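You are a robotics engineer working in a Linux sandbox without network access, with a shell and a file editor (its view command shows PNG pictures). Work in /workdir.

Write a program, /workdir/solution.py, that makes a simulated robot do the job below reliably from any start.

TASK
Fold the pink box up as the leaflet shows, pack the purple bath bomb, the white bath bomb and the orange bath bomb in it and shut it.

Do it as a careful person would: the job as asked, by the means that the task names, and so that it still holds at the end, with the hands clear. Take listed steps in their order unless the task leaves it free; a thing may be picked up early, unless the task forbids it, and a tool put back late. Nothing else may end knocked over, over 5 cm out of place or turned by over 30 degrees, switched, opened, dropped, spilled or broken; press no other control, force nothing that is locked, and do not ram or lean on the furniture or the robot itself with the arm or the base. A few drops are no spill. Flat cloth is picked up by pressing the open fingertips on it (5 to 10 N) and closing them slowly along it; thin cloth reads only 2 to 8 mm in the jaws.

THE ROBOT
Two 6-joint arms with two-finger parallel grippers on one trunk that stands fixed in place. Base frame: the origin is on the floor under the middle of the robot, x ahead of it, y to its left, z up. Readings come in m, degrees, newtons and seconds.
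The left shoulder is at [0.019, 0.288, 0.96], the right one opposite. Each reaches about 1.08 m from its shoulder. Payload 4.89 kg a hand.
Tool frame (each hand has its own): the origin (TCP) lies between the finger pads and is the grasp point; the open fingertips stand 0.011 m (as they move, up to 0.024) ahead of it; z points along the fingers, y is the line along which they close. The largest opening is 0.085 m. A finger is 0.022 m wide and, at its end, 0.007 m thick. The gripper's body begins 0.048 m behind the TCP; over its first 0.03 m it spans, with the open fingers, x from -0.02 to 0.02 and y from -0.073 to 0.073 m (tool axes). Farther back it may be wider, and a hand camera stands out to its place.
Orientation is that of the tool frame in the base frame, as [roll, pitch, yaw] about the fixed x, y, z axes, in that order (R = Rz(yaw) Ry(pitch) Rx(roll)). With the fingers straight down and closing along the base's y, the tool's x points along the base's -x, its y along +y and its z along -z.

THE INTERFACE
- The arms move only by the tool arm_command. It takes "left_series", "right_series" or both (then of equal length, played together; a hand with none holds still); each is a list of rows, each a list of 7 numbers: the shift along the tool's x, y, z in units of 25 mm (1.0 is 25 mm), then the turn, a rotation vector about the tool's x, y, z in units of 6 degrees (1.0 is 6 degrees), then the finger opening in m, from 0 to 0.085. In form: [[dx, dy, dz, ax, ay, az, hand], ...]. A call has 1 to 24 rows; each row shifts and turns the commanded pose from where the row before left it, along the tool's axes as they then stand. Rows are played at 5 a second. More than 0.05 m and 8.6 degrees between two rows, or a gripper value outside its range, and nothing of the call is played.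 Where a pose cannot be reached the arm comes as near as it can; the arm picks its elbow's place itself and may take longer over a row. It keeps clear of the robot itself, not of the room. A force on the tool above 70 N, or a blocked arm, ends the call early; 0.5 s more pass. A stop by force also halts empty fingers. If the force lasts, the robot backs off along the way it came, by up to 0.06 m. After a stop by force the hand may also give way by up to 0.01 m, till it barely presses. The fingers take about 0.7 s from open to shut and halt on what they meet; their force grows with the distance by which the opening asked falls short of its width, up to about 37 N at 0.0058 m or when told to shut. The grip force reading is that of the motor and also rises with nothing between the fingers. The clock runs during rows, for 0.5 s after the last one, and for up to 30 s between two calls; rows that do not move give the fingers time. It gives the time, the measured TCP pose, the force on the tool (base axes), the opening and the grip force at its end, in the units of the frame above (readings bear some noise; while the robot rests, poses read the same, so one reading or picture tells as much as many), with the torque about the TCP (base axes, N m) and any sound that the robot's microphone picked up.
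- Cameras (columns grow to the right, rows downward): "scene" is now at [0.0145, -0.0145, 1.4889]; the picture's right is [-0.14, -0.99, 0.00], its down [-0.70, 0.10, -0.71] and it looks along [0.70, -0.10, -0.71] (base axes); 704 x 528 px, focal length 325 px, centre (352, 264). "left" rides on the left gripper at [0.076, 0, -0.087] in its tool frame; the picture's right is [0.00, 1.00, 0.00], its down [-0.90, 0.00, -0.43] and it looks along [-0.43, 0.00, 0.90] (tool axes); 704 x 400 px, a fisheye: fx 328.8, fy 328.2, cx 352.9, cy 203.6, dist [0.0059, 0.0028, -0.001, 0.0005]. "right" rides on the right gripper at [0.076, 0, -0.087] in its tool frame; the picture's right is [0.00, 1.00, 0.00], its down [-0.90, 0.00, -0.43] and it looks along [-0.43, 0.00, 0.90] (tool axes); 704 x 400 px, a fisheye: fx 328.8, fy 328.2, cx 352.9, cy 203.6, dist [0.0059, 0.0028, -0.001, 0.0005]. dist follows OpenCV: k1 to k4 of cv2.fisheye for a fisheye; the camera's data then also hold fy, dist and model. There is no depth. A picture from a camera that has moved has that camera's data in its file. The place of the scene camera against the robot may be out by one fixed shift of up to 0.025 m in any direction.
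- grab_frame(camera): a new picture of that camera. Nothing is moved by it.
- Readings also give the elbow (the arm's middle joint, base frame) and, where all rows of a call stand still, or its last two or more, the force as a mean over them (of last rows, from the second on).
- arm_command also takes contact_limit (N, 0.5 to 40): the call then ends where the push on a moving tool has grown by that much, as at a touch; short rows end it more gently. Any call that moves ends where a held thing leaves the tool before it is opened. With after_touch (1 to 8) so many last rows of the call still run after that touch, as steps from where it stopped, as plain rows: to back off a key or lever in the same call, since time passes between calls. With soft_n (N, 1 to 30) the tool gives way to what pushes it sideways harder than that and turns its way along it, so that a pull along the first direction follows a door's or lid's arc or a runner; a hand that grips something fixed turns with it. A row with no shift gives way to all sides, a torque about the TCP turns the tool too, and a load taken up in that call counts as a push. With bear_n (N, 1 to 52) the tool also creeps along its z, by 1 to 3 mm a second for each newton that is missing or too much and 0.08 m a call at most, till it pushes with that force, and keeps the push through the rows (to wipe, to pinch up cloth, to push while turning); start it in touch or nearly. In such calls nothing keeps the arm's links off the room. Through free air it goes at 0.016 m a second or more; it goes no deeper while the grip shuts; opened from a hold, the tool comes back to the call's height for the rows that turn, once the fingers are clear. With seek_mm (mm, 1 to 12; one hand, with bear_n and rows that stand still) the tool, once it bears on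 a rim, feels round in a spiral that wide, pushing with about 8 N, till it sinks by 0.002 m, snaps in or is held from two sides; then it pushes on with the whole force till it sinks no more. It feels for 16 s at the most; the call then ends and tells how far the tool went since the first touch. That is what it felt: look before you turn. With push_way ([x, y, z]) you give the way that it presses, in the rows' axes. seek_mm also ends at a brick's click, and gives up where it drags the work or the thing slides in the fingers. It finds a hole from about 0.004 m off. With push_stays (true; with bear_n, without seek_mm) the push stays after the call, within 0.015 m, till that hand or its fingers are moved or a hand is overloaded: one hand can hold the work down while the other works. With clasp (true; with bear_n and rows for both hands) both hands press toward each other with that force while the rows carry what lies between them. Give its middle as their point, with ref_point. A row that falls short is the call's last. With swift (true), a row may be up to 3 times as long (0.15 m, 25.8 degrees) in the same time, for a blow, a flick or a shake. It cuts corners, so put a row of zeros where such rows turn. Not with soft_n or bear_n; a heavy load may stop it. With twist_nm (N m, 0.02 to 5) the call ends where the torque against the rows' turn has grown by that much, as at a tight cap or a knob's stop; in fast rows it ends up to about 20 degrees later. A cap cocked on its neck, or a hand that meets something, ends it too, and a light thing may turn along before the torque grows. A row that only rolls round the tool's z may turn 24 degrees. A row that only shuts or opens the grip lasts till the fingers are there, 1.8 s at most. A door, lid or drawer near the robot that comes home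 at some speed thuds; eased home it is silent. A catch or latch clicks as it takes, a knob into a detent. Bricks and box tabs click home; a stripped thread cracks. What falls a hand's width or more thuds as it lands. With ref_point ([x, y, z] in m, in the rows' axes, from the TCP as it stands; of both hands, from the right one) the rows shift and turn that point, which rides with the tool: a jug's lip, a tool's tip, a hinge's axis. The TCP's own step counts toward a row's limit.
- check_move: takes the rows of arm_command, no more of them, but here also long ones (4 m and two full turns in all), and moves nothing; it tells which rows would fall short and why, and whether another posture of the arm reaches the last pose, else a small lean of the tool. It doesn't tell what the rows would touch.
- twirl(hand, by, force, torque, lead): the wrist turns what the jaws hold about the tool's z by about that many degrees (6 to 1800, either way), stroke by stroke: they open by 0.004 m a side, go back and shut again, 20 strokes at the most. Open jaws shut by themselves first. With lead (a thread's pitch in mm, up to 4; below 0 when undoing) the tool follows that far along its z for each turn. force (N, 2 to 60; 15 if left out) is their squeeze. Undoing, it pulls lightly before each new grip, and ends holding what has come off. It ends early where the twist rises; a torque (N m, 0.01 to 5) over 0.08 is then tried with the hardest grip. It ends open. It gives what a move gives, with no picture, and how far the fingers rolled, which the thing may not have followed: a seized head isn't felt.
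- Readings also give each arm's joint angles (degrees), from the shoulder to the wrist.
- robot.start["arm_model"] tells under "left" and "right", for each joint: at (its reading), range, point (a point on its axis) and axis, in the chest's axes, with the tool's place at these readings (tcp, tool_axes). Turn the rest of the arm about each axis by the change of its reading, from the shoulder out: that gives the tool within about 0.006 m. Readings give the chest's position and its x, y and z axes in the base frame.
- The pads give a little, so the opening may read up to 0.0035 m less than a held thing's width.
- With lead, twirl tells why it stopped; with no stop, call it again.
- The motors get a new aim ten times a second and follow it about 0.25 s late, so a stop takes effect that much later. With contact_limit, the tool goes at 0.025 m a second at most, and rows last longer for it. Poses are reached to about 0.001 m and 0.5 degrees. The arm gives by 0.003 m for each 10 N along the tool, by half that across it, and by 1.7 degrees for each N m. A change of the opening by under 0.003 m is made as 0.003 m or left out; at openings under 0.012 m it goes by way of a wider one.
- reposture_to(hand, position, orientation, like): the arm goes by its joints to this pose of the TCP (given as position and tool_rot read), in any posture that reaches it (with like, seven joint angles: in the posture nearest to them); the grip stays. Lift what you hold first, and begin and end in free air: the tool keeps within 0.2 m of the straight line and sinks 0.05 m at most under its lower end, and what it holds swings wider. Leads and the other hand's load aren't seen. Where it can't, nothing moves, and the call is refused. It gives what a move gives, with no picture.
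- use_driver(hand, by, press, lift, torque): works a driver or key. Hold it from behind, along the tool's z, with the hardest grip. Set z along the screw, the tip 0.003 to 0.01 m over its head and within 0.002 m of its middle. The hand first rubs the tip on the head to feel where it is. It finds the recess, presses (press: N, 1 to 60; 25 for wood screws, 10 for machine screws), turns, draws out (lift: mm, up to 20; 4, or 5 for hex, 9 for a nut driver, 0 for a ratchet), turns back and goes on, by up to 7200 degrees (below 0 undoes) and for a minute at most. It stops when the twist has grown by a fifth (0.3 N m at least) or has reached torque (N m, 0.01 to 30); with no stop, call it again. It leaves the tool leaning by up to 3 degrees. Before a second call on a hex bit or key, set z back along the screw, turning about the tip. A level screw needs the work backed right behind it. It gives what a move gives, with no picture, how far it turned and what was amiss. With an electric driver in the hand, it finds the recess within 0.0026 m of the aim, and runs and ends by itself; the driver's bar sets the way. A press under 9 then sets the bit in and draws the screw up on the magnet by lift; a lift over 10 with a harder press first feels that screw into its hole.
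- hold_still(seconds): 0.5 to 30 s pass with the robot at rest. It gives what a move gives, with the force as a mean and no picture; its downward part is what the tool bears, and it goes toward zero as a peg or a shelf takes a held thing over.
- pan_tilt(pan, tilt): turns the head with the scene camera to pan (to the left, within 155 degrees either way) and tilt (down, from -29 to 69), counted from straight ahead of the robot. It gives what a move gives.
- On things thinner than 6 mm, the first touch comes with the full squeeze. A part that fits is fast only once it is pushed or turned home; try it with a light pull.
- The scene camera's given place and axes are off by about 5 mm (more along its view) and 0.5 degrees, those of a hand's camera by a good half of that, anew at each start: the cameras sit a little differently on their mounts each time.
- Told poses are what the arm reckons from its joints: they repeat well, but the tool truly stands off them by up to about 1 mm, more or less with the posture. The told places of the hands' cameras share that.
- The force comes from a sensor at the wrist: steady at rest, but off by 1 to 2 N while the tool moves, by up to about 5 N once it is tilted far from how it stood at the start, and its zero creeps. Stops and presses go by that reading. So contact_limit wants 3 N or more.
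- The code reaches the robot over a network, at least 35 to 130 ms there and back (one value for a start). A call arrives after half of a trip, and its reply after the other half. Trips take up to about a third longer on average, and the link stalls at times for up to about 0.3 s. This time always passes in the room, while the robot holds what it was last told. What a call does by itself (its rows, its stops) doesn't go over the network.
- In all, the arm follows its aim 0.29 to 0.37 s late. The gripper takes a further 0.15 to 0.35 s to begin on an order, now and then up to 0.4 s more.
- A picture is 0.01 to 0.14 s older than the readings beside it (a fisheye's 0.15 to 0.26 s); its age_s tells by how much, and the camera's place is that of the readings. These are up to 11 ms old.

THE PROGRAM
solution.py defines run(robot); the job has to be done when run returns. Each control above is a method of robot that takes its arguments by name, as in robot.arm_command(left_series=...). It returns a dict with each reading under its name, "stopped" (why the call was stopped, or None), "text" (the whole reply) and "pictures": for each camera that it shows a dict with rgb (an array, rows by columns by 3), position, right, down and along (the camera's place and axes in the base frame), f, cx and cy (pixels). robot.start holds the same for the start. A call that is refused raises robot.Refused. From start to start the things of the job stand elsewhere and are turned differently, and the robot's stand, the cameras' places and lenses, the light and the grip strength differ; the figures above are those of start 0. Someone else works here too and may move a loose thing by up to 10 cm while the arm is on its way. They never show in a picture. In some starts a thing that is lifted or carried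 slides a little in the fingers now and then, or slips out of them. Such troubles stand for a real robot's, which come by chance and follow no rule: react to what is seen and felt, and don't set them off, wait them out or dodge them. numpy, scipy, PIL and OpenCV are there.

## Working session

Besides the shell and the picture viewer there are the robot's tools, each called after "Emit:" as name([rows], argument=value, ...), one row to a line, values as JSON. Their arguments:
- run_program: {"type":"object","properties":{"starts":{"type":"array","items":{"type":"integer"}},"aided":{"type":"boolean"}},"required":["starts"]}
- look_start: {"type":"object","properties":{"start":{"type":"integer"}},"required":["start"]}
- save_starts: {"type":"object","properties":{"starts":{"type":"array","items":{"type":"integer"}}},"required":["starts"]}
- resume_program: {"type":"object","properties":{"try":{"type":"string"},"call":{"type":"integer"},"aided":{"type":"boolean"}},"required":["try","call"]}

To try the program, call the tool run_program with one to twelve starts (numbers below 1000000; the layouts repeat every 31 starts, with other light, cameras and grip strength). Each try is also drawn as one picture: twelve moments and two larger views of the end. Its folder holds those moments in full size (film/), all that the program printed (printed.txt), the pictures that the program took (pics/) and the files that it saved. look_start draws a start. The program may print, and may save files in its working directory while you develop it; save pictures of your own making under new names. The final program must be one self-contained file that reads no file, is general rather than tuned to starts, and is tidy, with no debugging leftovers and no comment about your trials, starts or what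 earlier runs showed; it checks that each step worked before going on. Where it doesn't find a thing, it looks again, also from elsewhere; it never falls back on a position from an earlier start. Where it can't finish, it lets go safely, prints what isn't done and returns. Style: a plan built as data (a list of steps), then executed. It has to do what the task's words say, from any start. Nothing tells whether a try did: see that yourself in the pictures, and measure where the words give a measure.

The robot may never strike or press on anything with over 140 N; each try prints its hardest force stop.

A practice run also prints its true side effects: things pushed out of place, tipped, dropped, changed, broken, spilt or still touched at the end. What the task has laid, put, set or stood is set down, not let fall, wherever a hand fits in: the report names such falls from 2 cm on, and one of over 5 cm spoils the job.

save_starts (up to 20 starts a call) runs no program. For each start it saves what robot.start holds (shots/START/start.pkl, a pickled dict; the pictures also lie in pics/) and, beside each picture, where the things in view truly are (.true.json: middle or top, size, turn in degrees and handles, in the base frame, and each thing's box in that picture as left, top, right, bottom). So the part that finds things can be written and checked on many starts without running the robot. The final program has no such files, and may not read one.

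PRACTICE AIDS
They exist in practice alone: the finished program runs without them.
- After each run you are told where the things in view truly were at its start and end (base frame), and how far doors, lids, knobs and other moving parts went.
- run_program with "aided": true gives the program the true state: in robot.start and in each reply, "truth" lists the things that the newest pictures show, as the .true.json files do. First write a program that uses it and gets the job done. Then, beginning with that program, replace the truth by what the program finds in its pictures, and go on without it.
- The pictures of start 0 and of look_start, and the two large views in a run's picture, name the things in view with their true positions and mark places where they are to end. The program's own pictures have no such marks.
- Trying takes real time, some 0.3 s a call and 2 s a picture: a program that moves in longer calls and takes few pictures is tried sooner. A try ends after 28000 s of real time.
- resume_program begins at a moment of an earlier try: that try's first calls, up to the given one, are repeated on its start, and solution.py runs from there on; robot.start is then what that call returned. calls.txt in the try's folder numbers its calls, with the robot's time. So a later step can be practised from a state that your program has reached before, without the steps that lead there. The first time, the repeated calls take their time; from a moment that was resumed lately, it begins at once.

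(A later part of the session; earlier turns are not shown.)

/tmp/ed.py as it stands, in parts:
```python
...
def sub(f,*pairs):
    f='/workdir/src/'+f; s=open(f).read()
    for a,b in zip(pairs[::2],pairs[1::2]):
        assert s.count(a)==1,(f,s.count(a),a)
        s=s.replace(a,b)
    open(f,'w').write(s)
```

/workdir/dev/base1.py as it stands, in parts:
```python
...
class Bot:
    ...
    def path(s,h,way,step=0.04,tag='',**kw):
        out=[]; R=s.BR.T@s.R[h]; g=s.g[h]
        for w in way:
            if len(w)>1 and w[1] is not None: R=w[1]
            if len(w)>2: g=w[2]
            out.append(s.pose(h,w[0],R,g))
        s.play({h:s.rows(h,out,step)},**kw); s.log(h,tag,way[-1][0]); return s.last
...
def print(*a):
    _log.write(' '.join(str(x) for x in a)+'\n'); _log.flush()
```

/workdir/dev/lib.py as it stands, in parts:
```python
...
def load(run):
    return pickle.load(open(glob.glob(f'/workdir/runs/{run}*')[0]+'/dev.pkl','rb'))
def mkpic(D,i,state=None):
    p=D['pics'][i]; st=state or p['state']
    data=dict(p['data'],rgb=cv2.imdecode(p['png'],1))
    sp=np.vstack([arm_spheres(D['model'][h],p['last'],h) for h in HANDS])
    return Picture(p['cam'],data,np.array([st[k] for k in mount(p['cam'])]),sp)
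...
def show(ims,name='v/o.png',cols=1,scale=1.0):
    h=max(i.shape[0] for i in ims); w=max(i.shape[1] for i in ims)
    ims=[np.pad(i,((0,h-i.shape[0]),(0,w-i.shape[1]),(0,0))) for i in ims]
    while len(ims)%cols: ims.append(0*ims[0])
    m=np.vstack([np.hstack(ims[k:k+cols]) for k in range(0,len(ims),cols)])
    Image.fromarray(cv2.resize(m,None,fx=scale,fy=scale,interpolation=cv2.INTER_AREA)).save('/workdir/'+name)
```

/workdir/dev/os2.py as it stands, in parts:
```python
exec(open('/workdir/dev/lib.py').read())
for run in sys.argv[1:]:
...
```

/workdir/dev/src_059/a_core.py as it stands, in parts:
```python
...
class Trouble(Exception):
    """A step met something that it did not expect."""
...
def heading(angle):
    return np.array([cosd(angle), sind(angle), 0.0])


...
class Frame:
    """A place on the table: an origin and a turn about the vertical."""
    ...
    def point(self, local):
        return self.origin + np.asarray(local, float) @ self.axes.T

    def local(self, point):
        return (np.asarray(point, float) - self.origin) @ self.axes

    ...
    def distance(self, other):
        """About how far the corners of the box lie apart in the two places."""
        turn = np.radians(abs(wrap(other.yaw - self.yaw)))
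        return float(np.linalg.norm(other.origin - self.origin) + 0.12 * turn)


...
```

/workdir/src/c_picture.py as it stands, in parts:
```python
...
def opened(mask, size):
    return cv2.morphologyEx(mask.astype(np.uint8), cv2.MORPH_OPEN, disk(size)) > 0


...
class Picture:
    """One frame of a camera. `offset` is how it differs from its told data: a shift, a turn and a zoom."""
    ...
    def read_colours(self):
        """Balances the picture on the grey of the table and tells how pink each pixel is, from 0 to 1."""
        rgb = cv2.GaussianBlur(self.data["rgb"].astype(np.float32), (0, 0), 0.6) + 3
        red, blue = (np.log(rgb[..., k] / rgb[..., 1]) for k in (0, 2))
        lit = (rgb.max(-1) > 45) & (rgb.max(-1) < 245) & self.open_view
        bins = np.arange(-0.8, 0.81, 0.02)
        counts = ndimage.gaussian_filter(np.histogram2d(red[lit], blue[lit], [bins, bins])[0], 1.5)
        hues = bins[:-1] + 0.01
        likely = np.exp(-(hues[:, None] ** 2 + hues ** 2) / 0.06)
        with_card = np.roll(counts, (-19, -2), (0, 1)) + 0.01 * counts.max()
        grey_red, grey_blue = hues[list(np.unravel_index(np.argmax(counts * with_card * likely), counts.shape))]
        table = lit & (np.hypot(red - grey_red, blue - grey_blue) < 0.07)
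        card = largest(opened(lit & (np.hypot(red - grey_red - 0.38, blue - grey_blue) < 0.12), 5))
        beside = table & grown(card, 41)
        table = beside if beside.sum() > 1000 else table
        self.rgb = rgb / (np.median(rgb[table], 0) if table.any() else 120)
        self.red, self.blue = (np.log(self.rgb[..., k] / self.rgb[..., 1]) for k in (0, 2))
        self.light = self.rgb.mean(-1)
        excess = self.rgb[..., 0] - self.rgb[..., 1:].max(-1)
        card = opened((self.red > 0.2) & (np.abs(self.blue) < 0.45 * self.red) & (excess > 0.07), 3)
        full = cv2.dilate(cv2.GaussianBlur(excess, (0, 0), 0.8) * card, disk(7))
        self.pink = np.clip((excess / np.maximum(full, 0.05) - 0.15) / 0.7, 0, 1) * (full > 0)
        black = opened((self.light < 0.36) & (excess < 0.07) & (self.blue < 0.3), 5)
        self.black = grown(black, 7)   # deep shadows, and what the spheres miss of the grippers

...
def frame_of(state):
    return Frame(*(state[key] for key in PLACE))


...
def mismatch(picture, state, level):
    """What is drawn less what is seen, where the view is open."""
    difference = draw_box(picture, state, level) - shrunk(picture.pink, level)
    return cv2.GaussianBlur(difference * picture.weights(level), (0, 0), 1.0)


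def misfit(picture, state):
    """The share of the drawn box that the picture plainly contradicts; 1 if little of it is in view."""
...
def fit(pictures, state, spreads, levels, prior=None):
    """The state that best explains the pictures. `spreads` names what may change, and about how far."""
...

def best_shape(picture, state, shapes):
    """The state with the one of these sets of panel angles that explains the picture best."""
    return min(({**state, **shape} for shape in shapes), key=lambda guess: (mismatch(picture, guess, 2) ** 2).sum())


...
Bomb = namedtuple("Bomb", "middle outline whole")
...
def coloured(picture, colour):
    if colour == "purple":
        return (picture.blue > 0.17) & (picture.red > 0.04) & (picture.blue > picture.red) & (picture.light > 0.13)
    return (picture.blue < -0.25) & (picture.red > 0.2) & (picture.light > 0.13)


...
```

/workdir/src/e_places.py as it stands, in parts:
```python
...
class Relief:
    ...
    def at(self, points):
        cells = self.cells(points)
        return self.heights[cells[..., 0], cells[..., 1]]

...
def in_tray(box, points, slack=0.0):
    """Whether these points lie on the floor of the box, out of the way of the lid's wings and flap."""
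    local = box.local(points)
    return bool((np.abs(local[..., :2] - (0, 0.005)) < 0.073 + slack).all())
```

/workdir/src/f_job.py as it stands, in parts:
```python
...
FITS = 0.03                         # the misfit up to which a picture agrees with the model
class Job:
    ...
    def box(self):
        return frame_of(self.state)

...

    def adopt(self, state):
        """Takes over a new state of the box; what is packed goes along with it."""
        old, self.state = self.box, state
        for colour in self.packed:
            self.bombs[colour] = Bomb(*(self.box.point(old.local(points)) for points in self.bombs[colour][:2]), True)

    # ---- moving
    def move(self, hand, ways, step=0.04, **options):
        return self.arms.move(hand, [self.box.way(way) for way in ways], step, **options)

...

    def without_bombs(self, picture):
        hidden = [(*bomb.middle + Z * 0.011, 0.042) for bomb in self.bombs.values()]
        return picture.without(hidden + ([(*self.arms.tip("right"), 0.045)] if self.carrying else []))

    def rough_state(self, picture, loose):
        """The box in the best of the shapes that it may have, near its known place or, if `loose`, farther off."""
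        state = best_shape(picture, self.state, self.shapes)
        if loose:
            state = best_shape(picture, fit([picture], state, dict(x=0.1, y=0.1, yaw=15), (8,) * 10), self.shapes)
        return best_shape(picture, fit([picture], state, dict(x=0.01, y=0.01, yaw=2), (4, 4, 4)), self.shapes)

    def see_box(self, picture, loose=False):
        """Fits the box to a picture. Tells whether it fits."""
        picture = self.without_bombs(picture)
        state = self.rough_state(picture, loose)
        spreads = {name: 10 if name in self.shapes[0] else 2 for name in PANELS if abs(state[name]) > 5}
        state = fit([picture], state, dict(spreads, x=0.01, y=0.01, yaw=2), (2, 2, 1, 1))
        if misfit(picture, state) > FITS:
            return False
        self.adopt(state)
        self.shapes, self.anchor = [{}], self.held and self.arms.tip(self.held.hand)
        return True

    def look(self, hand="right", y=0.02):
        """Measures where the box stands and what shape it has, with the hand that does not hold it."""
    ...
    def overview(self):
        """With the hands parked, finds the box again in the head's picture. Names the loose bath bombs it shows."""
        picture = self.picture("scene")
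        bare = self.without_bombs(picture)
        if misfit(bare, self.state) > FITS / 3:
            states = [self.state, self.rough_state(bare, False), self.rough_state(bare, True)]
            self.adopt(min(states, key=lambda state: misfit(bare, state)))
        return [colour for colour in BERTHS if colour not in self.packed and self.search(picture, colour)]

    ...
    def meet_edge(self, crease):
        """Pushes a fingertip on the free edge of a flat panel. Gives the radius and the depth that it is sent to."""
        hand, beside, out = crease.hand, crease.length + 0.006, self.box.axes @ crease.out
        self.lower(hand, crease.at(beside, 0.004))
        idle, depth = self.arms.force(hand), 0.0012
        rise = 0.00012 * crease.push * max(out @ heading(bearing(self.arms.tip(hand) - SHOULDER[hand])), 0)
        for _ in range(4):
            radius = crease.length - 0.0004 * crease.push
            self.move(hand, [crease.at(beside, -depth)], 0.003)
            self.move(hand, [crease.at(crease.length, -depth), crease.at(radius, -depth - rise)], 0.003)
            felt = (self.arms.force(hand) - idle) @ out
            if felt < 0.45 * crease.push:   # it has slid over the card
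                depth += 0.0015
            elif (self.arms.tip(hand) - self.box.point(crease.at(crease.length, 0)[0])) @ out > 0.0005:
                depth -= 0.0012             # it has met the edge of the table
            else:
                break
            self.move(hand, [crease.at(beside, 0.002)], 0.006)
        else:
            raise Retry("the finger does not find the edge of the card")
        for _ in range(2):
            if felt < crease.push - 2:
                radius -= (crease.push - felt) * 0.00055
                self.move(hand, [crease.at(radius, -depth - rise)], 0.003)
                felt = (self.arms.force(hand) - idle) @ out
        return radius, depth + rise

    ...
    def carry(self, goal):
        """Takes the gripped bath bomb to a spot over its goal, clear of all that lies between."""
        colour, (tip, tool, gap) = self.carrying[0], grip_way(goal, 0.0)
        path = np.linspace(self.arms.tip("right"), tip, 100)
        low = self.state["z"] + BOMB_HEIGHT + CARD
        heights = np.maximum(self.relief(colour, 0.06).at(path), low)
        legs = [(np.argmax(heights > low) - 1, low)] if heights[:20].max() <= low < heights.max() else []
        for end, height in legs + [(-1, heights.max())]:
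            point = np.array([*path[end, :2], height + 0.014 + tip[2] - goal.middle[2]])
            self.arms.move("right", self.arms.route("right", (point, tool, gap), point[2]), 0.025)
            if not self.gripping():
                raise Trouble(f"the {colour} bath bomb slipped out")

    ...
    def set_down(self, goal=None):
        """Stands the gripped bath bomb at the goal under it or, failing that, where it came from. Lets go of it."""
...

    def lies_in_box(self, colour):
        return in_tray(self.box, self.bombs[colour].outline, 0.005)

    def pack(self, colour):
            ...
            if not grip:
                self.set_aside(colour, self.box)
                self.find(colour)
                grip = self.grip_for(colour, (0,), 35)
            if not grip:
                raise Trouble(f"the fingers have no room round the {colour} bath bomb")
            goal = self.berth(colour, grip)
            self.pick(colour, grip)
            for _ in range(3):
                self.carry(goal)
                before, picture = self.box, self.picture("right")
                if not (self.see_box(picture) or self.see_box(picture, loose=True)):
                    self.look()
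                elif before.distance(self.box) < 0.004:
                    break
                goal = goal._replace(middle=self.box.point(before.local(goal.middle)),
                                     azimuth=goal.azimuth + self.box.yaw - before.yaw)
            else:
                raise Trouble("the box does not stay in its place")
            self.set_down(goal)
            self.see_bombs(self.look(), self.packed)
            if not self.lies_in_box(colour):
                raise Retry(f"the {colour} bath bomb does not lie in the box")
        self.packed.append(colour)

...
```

View /workdir/v/o.png

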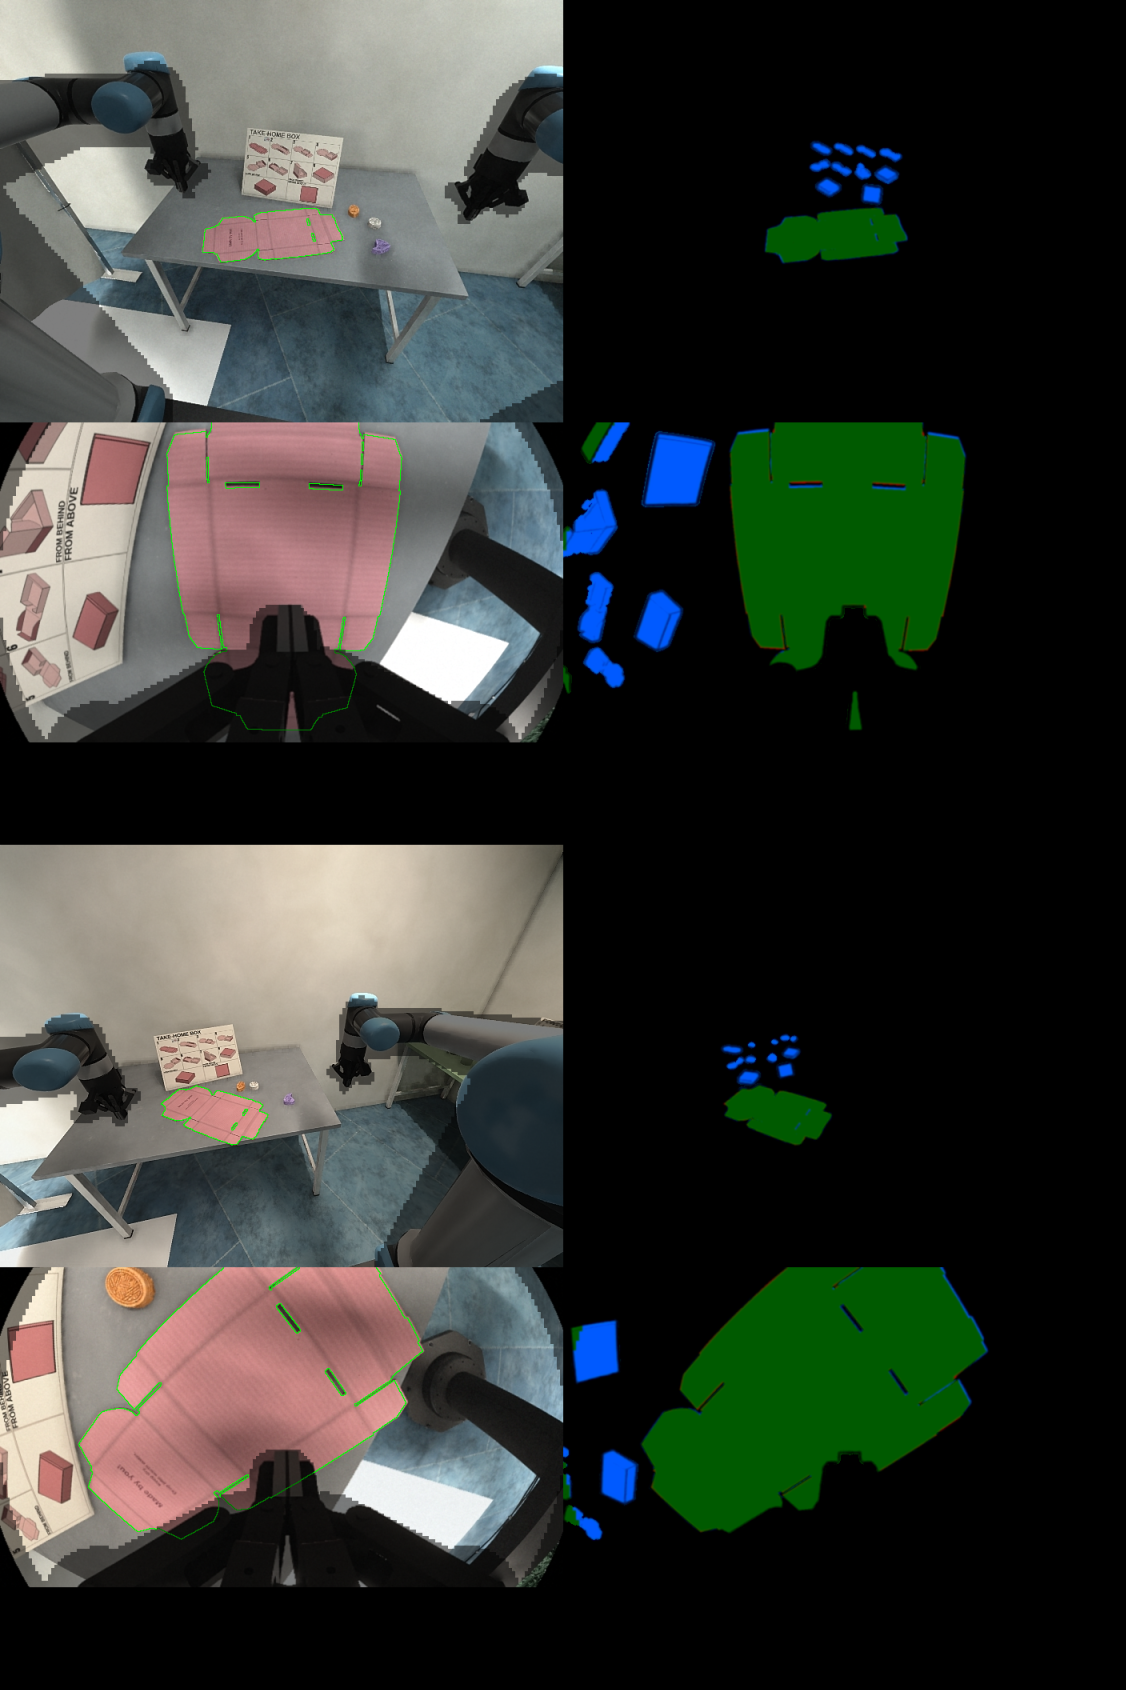

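```bash
cd /workdir; for s in 58 59; do ./lg 062_start$s 331 | grep -B1 "right BAD" | grep carry | head -2 | cut -c1-80; ls runs/062_start$s/pics | grep png | tail -9 | tr '\n' ' '; echo; done; python3 - <<'E'
from PIL import Image
import glob
fs=[sorted(glob.glob(f'/workdir/runs/062_start{s}/pics/*_right.png'))[-k] for s in (58,59) for k in (2,3)]
print(fs)
im=Image.new('RGB',(1408,800))
for i,f in enumerate(fs): im.paste(Image.open(f),(704*(i%2),400*(i//2)))
im.save('/workdir/v/o.png')
E
```

```text
  339 823s carry<pack r[-3.9 51.0 72.0] F[-0.5 -0.1 -0.4] g49
  344 833s carry<pack r[-2.2 51.5 68.7] F[0.4 -0.4 -0.9] g49 box[-1.4 -1.8]-0.4
375_scene.png 377_left.png 380_right.png 386_right.png 388_right.png 391_right.png 393_right.png 397_right.png 399_right.png 
  346 822s carry<pack r[1.4 51.3 73.2] F[-0.1 -0.5 -0.3] g48
  351 833s carry<pack r[-0.2 50.9 69.4] F[0.2 -0.5 -0.3] g48
383_scene.png 385_left.png 388_right.png 394_right.png 396_right.png 399_right.png 401_right.png 405_right.png 407_right.png 
['/workdir/runs/062_start58/pics/397_right.png', '/workdir/runs/062_start58/pics/393_right.png', '/workdir/runs/062_start59/pics/405_right.png', '/workdir/runs/062_start59/pics/401_right.png']
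```

View /workdir/v/o.png

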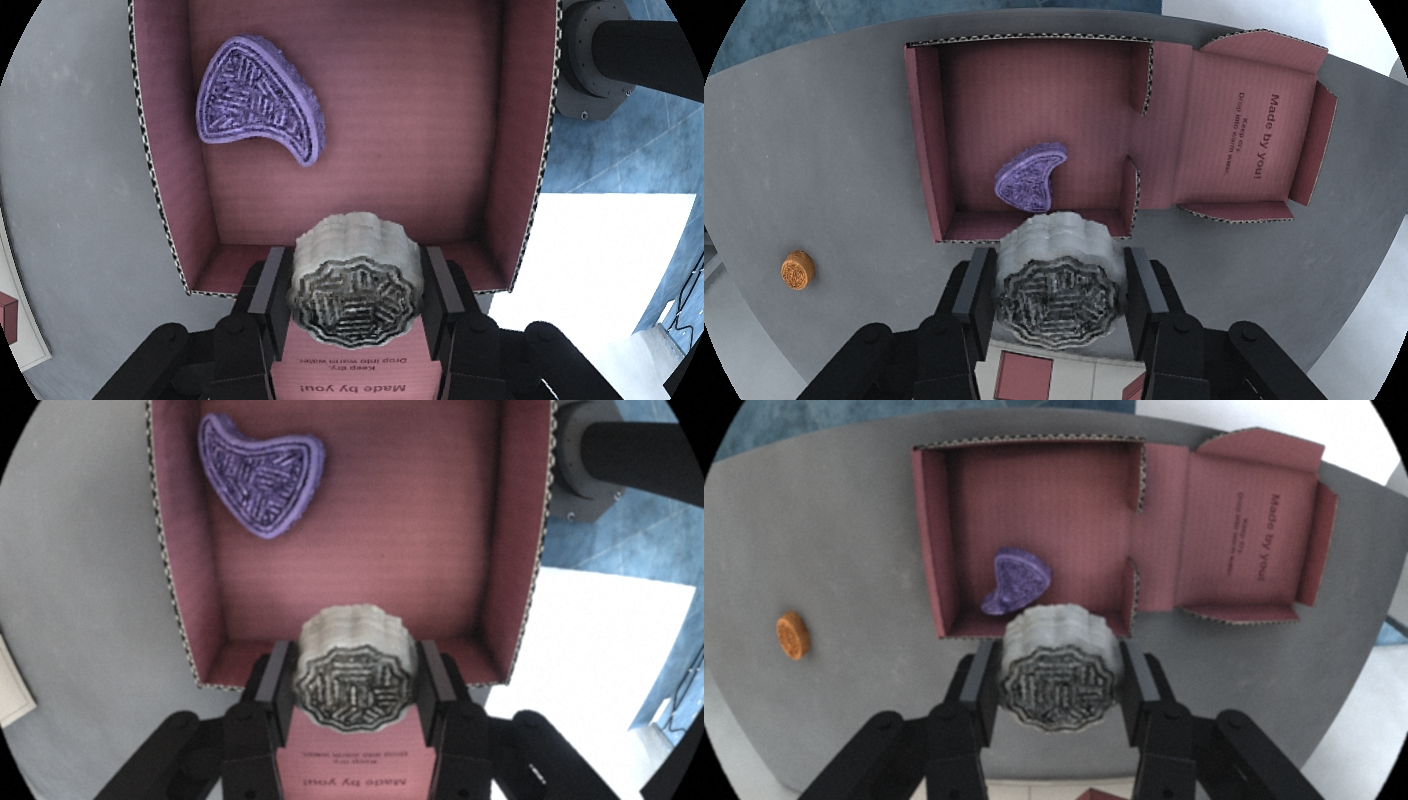

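```bash
cd /workdir; cat > dev/pk.py <<'E'
exec(open('/workdir/dev/lib.py').read())
ims=[]
for f in sys.argv[1:]:
    d=json.load(open(f.replace('.png','.json'))); d={k:(np.array(v) if isinstance(v,list) else v) for k,v in d.items()}
    d['rgb']=np.array(Image.open(f).convert('RGB'))
    p=Picture('right',d,np.zeros(7),np.array([[0,0,9,0.01]]))
    r=np.clip(p.blue/np.maximum(p.red,.01),-1,1)
    ims.append(np.hstack([np.dstack([p.pink*255,p.black*120,coloured(p,'purple')*255]),np.dstack([np.clip(r,0,1)*255,(p.red>.2)*80,np.clip(-r,0,1)*255])]).astype(np.uint8))
    for (x,y) in ((165,60),(180,150),(190,200),(400,100),(260,200),(530,100),(260,100),(350,380)): print((x,y),np.round([p.red[y,x],p.blue[y,x],p.light[y,x]],2),end=' ')
    print()
show(ims)
E
python3 dev/pk.py runs/062_start58/pics/397_right.png runs/062_start59/pics/405_right.png
```

```text
(165, 60) [0.39 0.17 0.54] (180, 150) [0.39 0.17 0.63] (190, 200) [0.44 0.15 0.57] (400, 100) [0.38 0.08 0.78] (260, 200) [0.37 0.08 0.71] (530, 100) [0.53 0.13 0.45] (260, 100) [0.07 0.33 1.01] (350, 380) [0.35 0.08 0.96] 
(165, 60) [0.36 0.19 0.59] (180, 150) [0.35 0.15 0.6 ] (190, 200) [0.38 0.15 0.64] (400, 100) [0.38 0.07 0.66] (260, 200) [0.38 0.11 0.57] (530, 100) [0.49 0.1  0.45] (260, 100) [0.08 0.46 0.48] (350, 380) [0.34 0.1  0.83] 
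```

View /workdir/v/o.png

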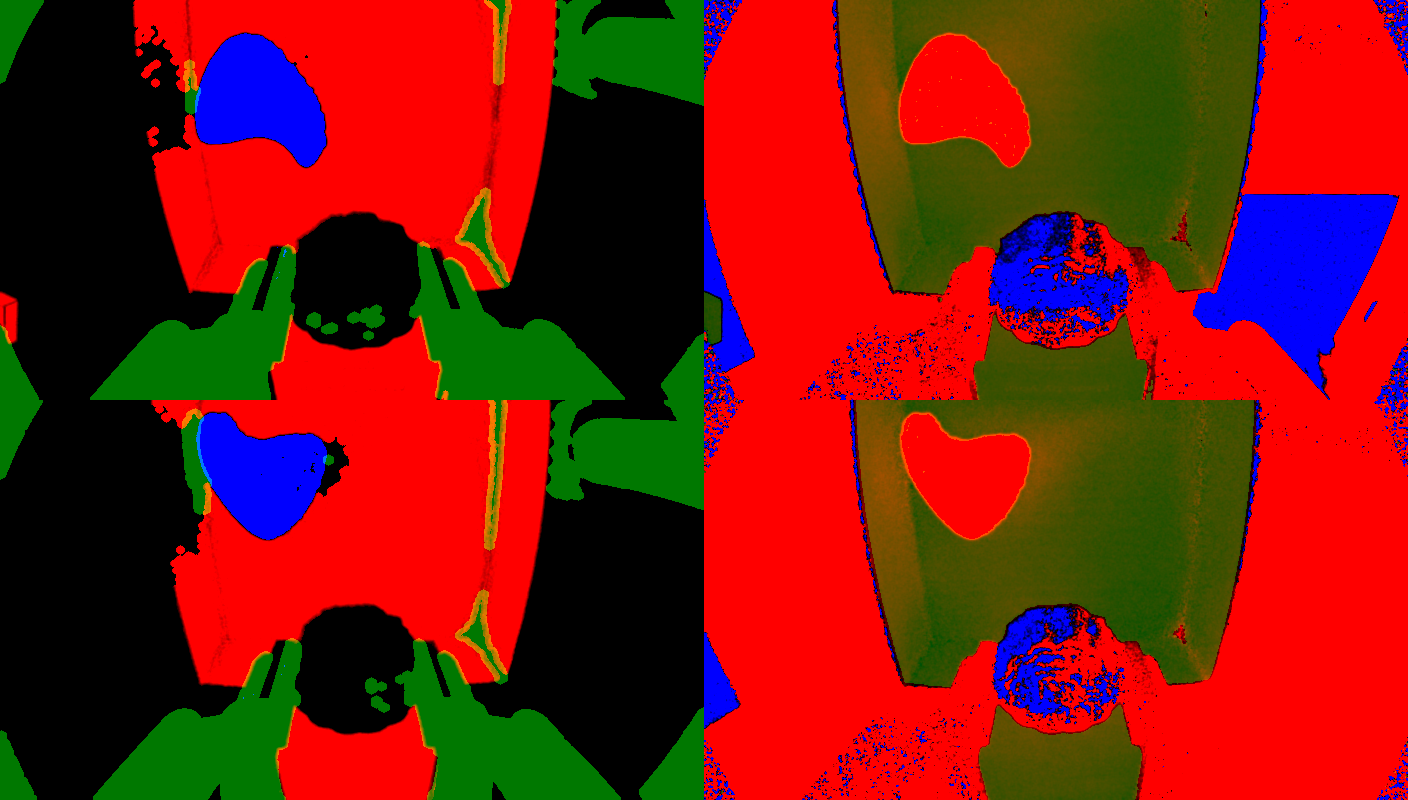

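```bash
cd /workdir; cat > /tmp/e.py <<'E'
exec(open('/workdir/dev/ed.py').read())
sub('c_picture.py','''        card = opened((self.red > 0.2) & (np.abs(self.blue) < 0.45 * self.red) & (excess > 0.07), 3)
''','''        card = opened((self.red > 0.2) & (np.abs(self.blue / (self.red + 1e-6) - 0.15) < 0.65) & (excess > 0.07), 3)
''')
sub('f_job.py','''        for _ in range(4):
            radius = crease.length - 0.0004 * crease.push
''','''        for _ in range(8):
            radius = crease.length - 0.0004 * crease.push
''','''                depth -= 0.0012             # it has met the edge of the table
''','''                depth -= 0.0012             # it has met the edge of the table, or the card stands a little raised
''','''            self.move(hand, [crease.at(beside, 0.002)], 0.006)
''','''            self.move(hand, [crease.at(beside, max(0.002, -depth))], 0.006)
''',
'''            for _ in range(3):
                self.carry(goal)
                before, picture = self.box, self.picture("right")
                if not (self.see_box(picture) or self.see_box(picture, loose=True)):
                    self.look()
                elif before.distance(self.box) < 0.004:
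                    break
                goal = goal._replace(middle=self.box.point(before.local(goal.middle)),
                                     azimuth=goal.azimuth + self.box.yaw - before.yaw)
            else:
                raise Trouble("the box does not stay in its place")
            self.set_down(goal)
''','''            self.set_down(self.bring(goal))
''',
'''    def lies_in_box(self, colour):
''','''    def bring(self, goal):
        """Carries the gripped bath bomb over its goal in the box, following the box if that moves. Gives the goal."""
        self.carry(goal)
        for _ in range(3):
            before, picture = self.box, self.picture("right")
            if not self.see_box(picture):
                self.look()
            goal = goal._replace(middle=self.box.point(before.local(goal.middle)),
                                 azimuth=goal.azimuth + self.box.yaw - before.yaw)
            self.carry(goal)
            if before.distance(self.box) < 0.006:
                return goal
        raise Trouble("the box does not stay in its place")

    def lies_in_box(self, colour):
''',
'''        legs = [(np.argmax(heights > low) - 1, low)] if heights[:20].max() <= low < heights.max() else []
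''','''        stays_low = max(path[0, 2], heights[:20].max()) <= low < heights.max()
        legs = [(np.argmax(heights > low) - 1, low)] if stays_low else []
''')
E
python3 /tmp/e.py; python3 dev/pk.py runs/062_start58/pics/397_right.png runs/062_start59/pics/405_right.png >/dev/null
cat > dev/loose.py <<'E'
exec(open('/workdir/dev/lib.py').read())
from multiprocessing import Pool
def one(run):
    D=load(run); P=D['pics']; rng=np.random.default_rng(1); out=[]
    idx=[i for i,p in enumerate(P) if 'searches' in p and p['cam']!='scene' and p['frame'] and not (p['carrying'])]
    for i in idx[::2]:
        p=P[i]; j=Job.__new__(Job); j.state=dict(p['state']); j.shapes=p['searches']; j.bombs={c:Bomb(*b) for c,b in p['bombs'].items()}; j.carrying=None; j.held=None
        j.packed=[c for c,b in j.bombs.items() if in_tray(j.box,b.middle)]
        pic=mkpic(D,i); a=rng.uniform(0,360); d=0.1*heading(a); T=np.array(p['frame'])
        j.adopt({**j.state,'x':T[0]+d[0],'y':T[1]+d[1],'yaw':T[3]+rng.uniform(-20,20)})
        t=time.process_time(); ok=j.see_box(pic,loose=True); e=j.box.distance(Frame(*T))
        out.append((ok,e,time.process_time()-t,p['call'],len(j.packed)))
    return out
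with Pool(4) as pool: R=sum(pool.map(one,sys.argv[1:]),[])
R=np.array(R); print(len(R),'ok',R[:,0].sum(),'false ok',((R[:,0]>0)&(R[:,1]>0.006)).sum(),'cpu',R[:,2].mean(),R[:,2].max()); print(R[(R[:,0]==0)|(R[:,1]>0.006)])
E
nproc; python3 dev/loose.py 059_start41 059_start43 059_start45 059_start51
```

```text
2
48 ok 27.0 false ok 1 cpu 0.5616699457291667 1.3204977320000006
[[  0.       0.1377   0.2319  31.       0.    ]
 [  0.       0.1376   0.6344  50.       0.    ]
 [  0.       0.1081   0.5215 199.       1.    ]
 [  0.       0.1199   0.55   238.       3.    ]
 [  0.       0.1184   0.7251 253.       3.    ]
 [  0.       0.1377   0.23    31.       0.    ]
 [  1.       0.0081   0.6631 109.       0.    ]
 [  0.       0.1242   0.4726 145.       0.    ]
 [  0.       0.1039   0.789  165.       0.    ]
 [  0.       0.1199   0.5318 219.       2.    ]
 [  0.       0.1184   0.5391 249.       3.    ]
 [  0.       0.1403   1.3205 272.       3.    ]
 [  0.       0.1377   0.2213  31.       0.    ]
 [  0.       0.1396   0.3685 109.       0.    ]
 [  0.       0.1184   0.5374 243.       1.    ]
 [  0.       0.1403   0.5086 280.       3.    ]
 [  0.       0.1188   0.723  294.       3.    ]
 [  0.       0.1377   0.23    31.       0.    ]
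 [  0.       0.1396   0.3875 108.       0.    ]
 [  0.       0.1199   0.5409 213.       1.    ]
 [  0.       0.1184   0.5322 263.       3.    ]
 [  0.       0.1403   0.8581 277.       3.    ]]
```

```bash
cd /workdir; cat > /tmp/e.py <<'E'
exec(open('/workdir/dev/ed.py').read())
sub('c_picture.py','''def best_shape(picture, state, shapes):
    """The state with the one of these sets of panel angles that explains the picture best."""
    return min(({**state, **shape} for shape in shapes), key=lambda guess: (mismatch(picture, guess, 2) ** 2).sum())
''','''def ranked(picture, states, level):
    """These states, from the one that explains the picture best."""
    return sorted(states, key=lambda state: (mismatch(picture, state, level) ** 2).sum())


def best_shape(picture, state, shapes):
    """The state with the one of these sets of panel angles that explains the picture best."""
    return ranked(picture, [{**state, **shape} for shape in shapes], 2)[0]


def find_moved(picture, state):
    """The state of a box that has been pushed some way from where this state has it."""
    shifts = np.linspace(-0.12, 0.12, 7)
    guesses = [{**state, "x": state["x"] + dx, "y": state["y"] + dy, "yaw": state["yaw"] + turn}
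               for dx in shifts for dy in shifts for turn in (-20, 0, 20)]
    return ranked(picture, [fit([picture], guess, dict(x=0.1, y=0.1, yaw=15), (8,) * 6 + (4,) * 3)
                            for guess in ranked(picture, guesses, 8)[:3]], 4)[0]
''')
sub('f_job.py','''    def adopt(self, state):
        """Takes over a new state of the box; what is packed goes along with it."""
        old, self.state = self.box, state
        for colour in self.packed:
            self.bombs[colour] = Bomb(*(self.box.point(old.local(points)) for points in self.bombs[colour][:2]), True)
''','''    def bombs_with(self, state):
        """The bath bombs as they stand with the box in this state: what is packed goes along with it."""
        old, new = self.box, frame_of(state)
        return {colour: Bomb(*(new.point(old.local(points)) for points in bomb[:2]), True)
                if colour in self.packed else bomb for colour, bomb in self.bombs.items()}

    def adopt(self, state):
        self.bombs, self.state = self.bombs_with(state), state
''',
'''    def without_bombs(self, picture):
        hidden = [(*bomb.middle + Z * 0.011, 0.042) for bomb in self.bombs.values()]
''','''    def without_bombs(self, picture, state):
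        hidden = [(*bomb.middle + Z * 0.011, 0.042) for bomb in self.bombs_with(state).values()]
''',
'''        state = best_shape(picture, self.state, self.shapes)
        if loose:
            state = best_shape(picture, fit([picture], state, dict(x=0.1, y=0.1, yaw=15), (8,) * 10), self.shapes)
''','''        picture = self.without_bombs(picture, self.state)
        state = best_shape(picture, self.state, self.shapes)
        if loose:
            state = best_shape(picture, find_moved(picture, state), self.shapes)
''',
'''        picture = self.without_bombs(picture)
        state = self.rough_state(picture, loose)
''','''        state = self.rough_state(picture, loose)
        picture = self.without_bombs(picture, state)
''',
'''        bare = self.without_bombs(picture)
        if misfit(bare, self.state) > FITS / 3:
            states = [self.state, self.rough_state(bare, False), self.rough_state(bare, True)]
            self.adopt(min(states, key=lambda state: misfit(bare, state)))
''','''
        def doubt(state):
            return misfit(self.without_bombs(picture, state), state)

        if doubt(self.state) > FITS / 3:
            self.adopt(min([self.state, self.rough_state(picture, False), self.rough_state(picture, True)], key=doubt))
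''')
E
python3 /tmp/e.py; sed -i 's/Pool(4)/Pool(2)/' dev/loose.py; python3 dev/loose.py 059_start41 059_start43 059_start45 059_start51
```

```text
48 ok 46.0 false ok 0 cpu 0.8468706198333334 1.598557765999999
[[  0.       0.1376   0.8986  50.       0.    ]
 [  0.       0.1242   0.7699 145.       0.    ]]
```

View /workdir/v/o.png

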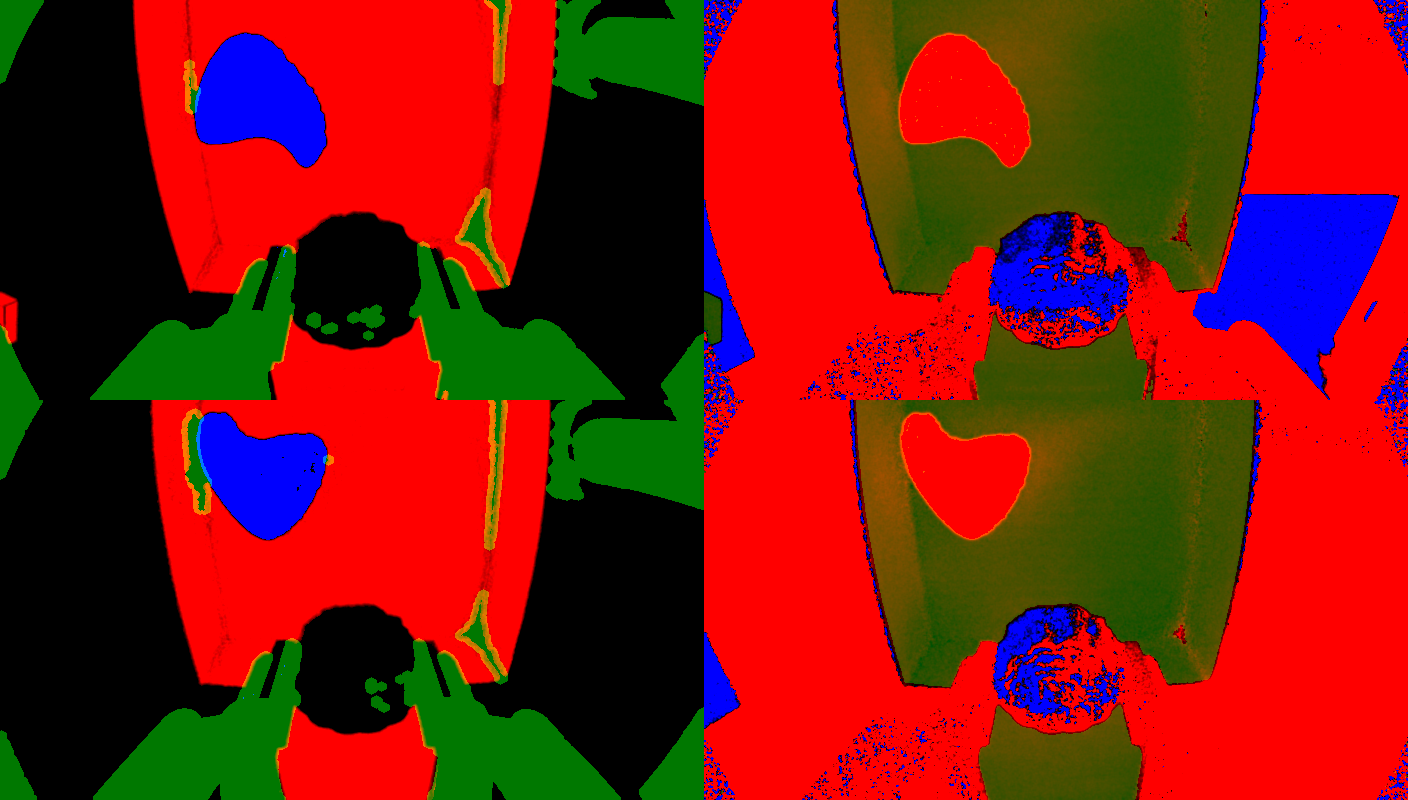

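```bash
cd /workdir && ls && wc -l src/*.py && cat build && cat sm
```

```text
build
dev
lg
lg2
mk
pics
runs
shots
sm
solution.py
src
start0
v
  220 src/a_core.py
   54 src/b_box.py
  437 src/c_picture.py
  190 src/d_strokes.py
  202 src/e_places.py
  620 src/f_job.py
   48 src/g_plan.py
  138 src/z_dev.py
 1909 total
#!/usr/bin/env python3
# ./build [final] [strict] [stop=N] [resume=RUN:CALL] [extra=file]
import sys,glob,pickle,zlib,base64
opt=dict((a.split('=')+[True])[:2] for a in sys.argv[1:])
code=''.join(open(f).read() for f in sorted(glob.glob('/workdir/src/[a-y]_*.py')))
if 'final' not in opt:
    res=None
    if 'resume' in opt:
        r,c=opt['resume'].split(':'); d=pickle.load(open(glob.glob(f'/workdir/runs/{r}*')[0]+'/dev.pkl','rb'))['saves'][int(c)]
        res=base64.b85encode(zlib.compress(pickle.dumps(d))).decode()
    code+=f"\nSTRICT={'strict' in opt}\nSTOP={opt.get('stop')}\nRESUME={res!r}\n"
    if 'extra' in opt: code+=open(opt['extra']).read()
    code+=open('/workdir/src/z_dev.py').read()
open('/workdir/solution.py','w').write(code); compile(code,'solution.py','exec'); print(len(code.splitlines()),'lines',len(code),'bytes')
#!/usr/bin/env python3
# ./sm FIRST [LAST]: troubles of runs
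import sys,glob,re
a=int(sys.argv[1]); b=int(sys.argv[2]) if len(sys.argv)>2 else 999
for d in sorted(glob.glob('/workdir/runs/*')):
    n=int(d.split('/')[-1][:3])
    if a<=n<=b:
        print('####',d.split('/')[-1], open(d+'/printed.txt').read().strip()[:110] if glob.glob(d+'/printed.txt') else '')
        if not glob.glob(d+'/log.txt'): continue
        step=''; t=''
        for l in open(d+'/log.txt'):
            l=l.rstrip()
            m=re.match(r'  \d+ (\d+s)',l)
            if m: t=m[1]
            if l.startswith('== end'): print('  ',t,l[:160])
            elif l.startswith('=='): step=re.sub(r', real.*','',l[3:])
            elif l.startswith('!!') or 'BAD' in l or 'slide to' in l or 'drag to' in l or 'Error' in l: print('  ',step[:2],step[step.rfind('('):]+')',l[:150])
```

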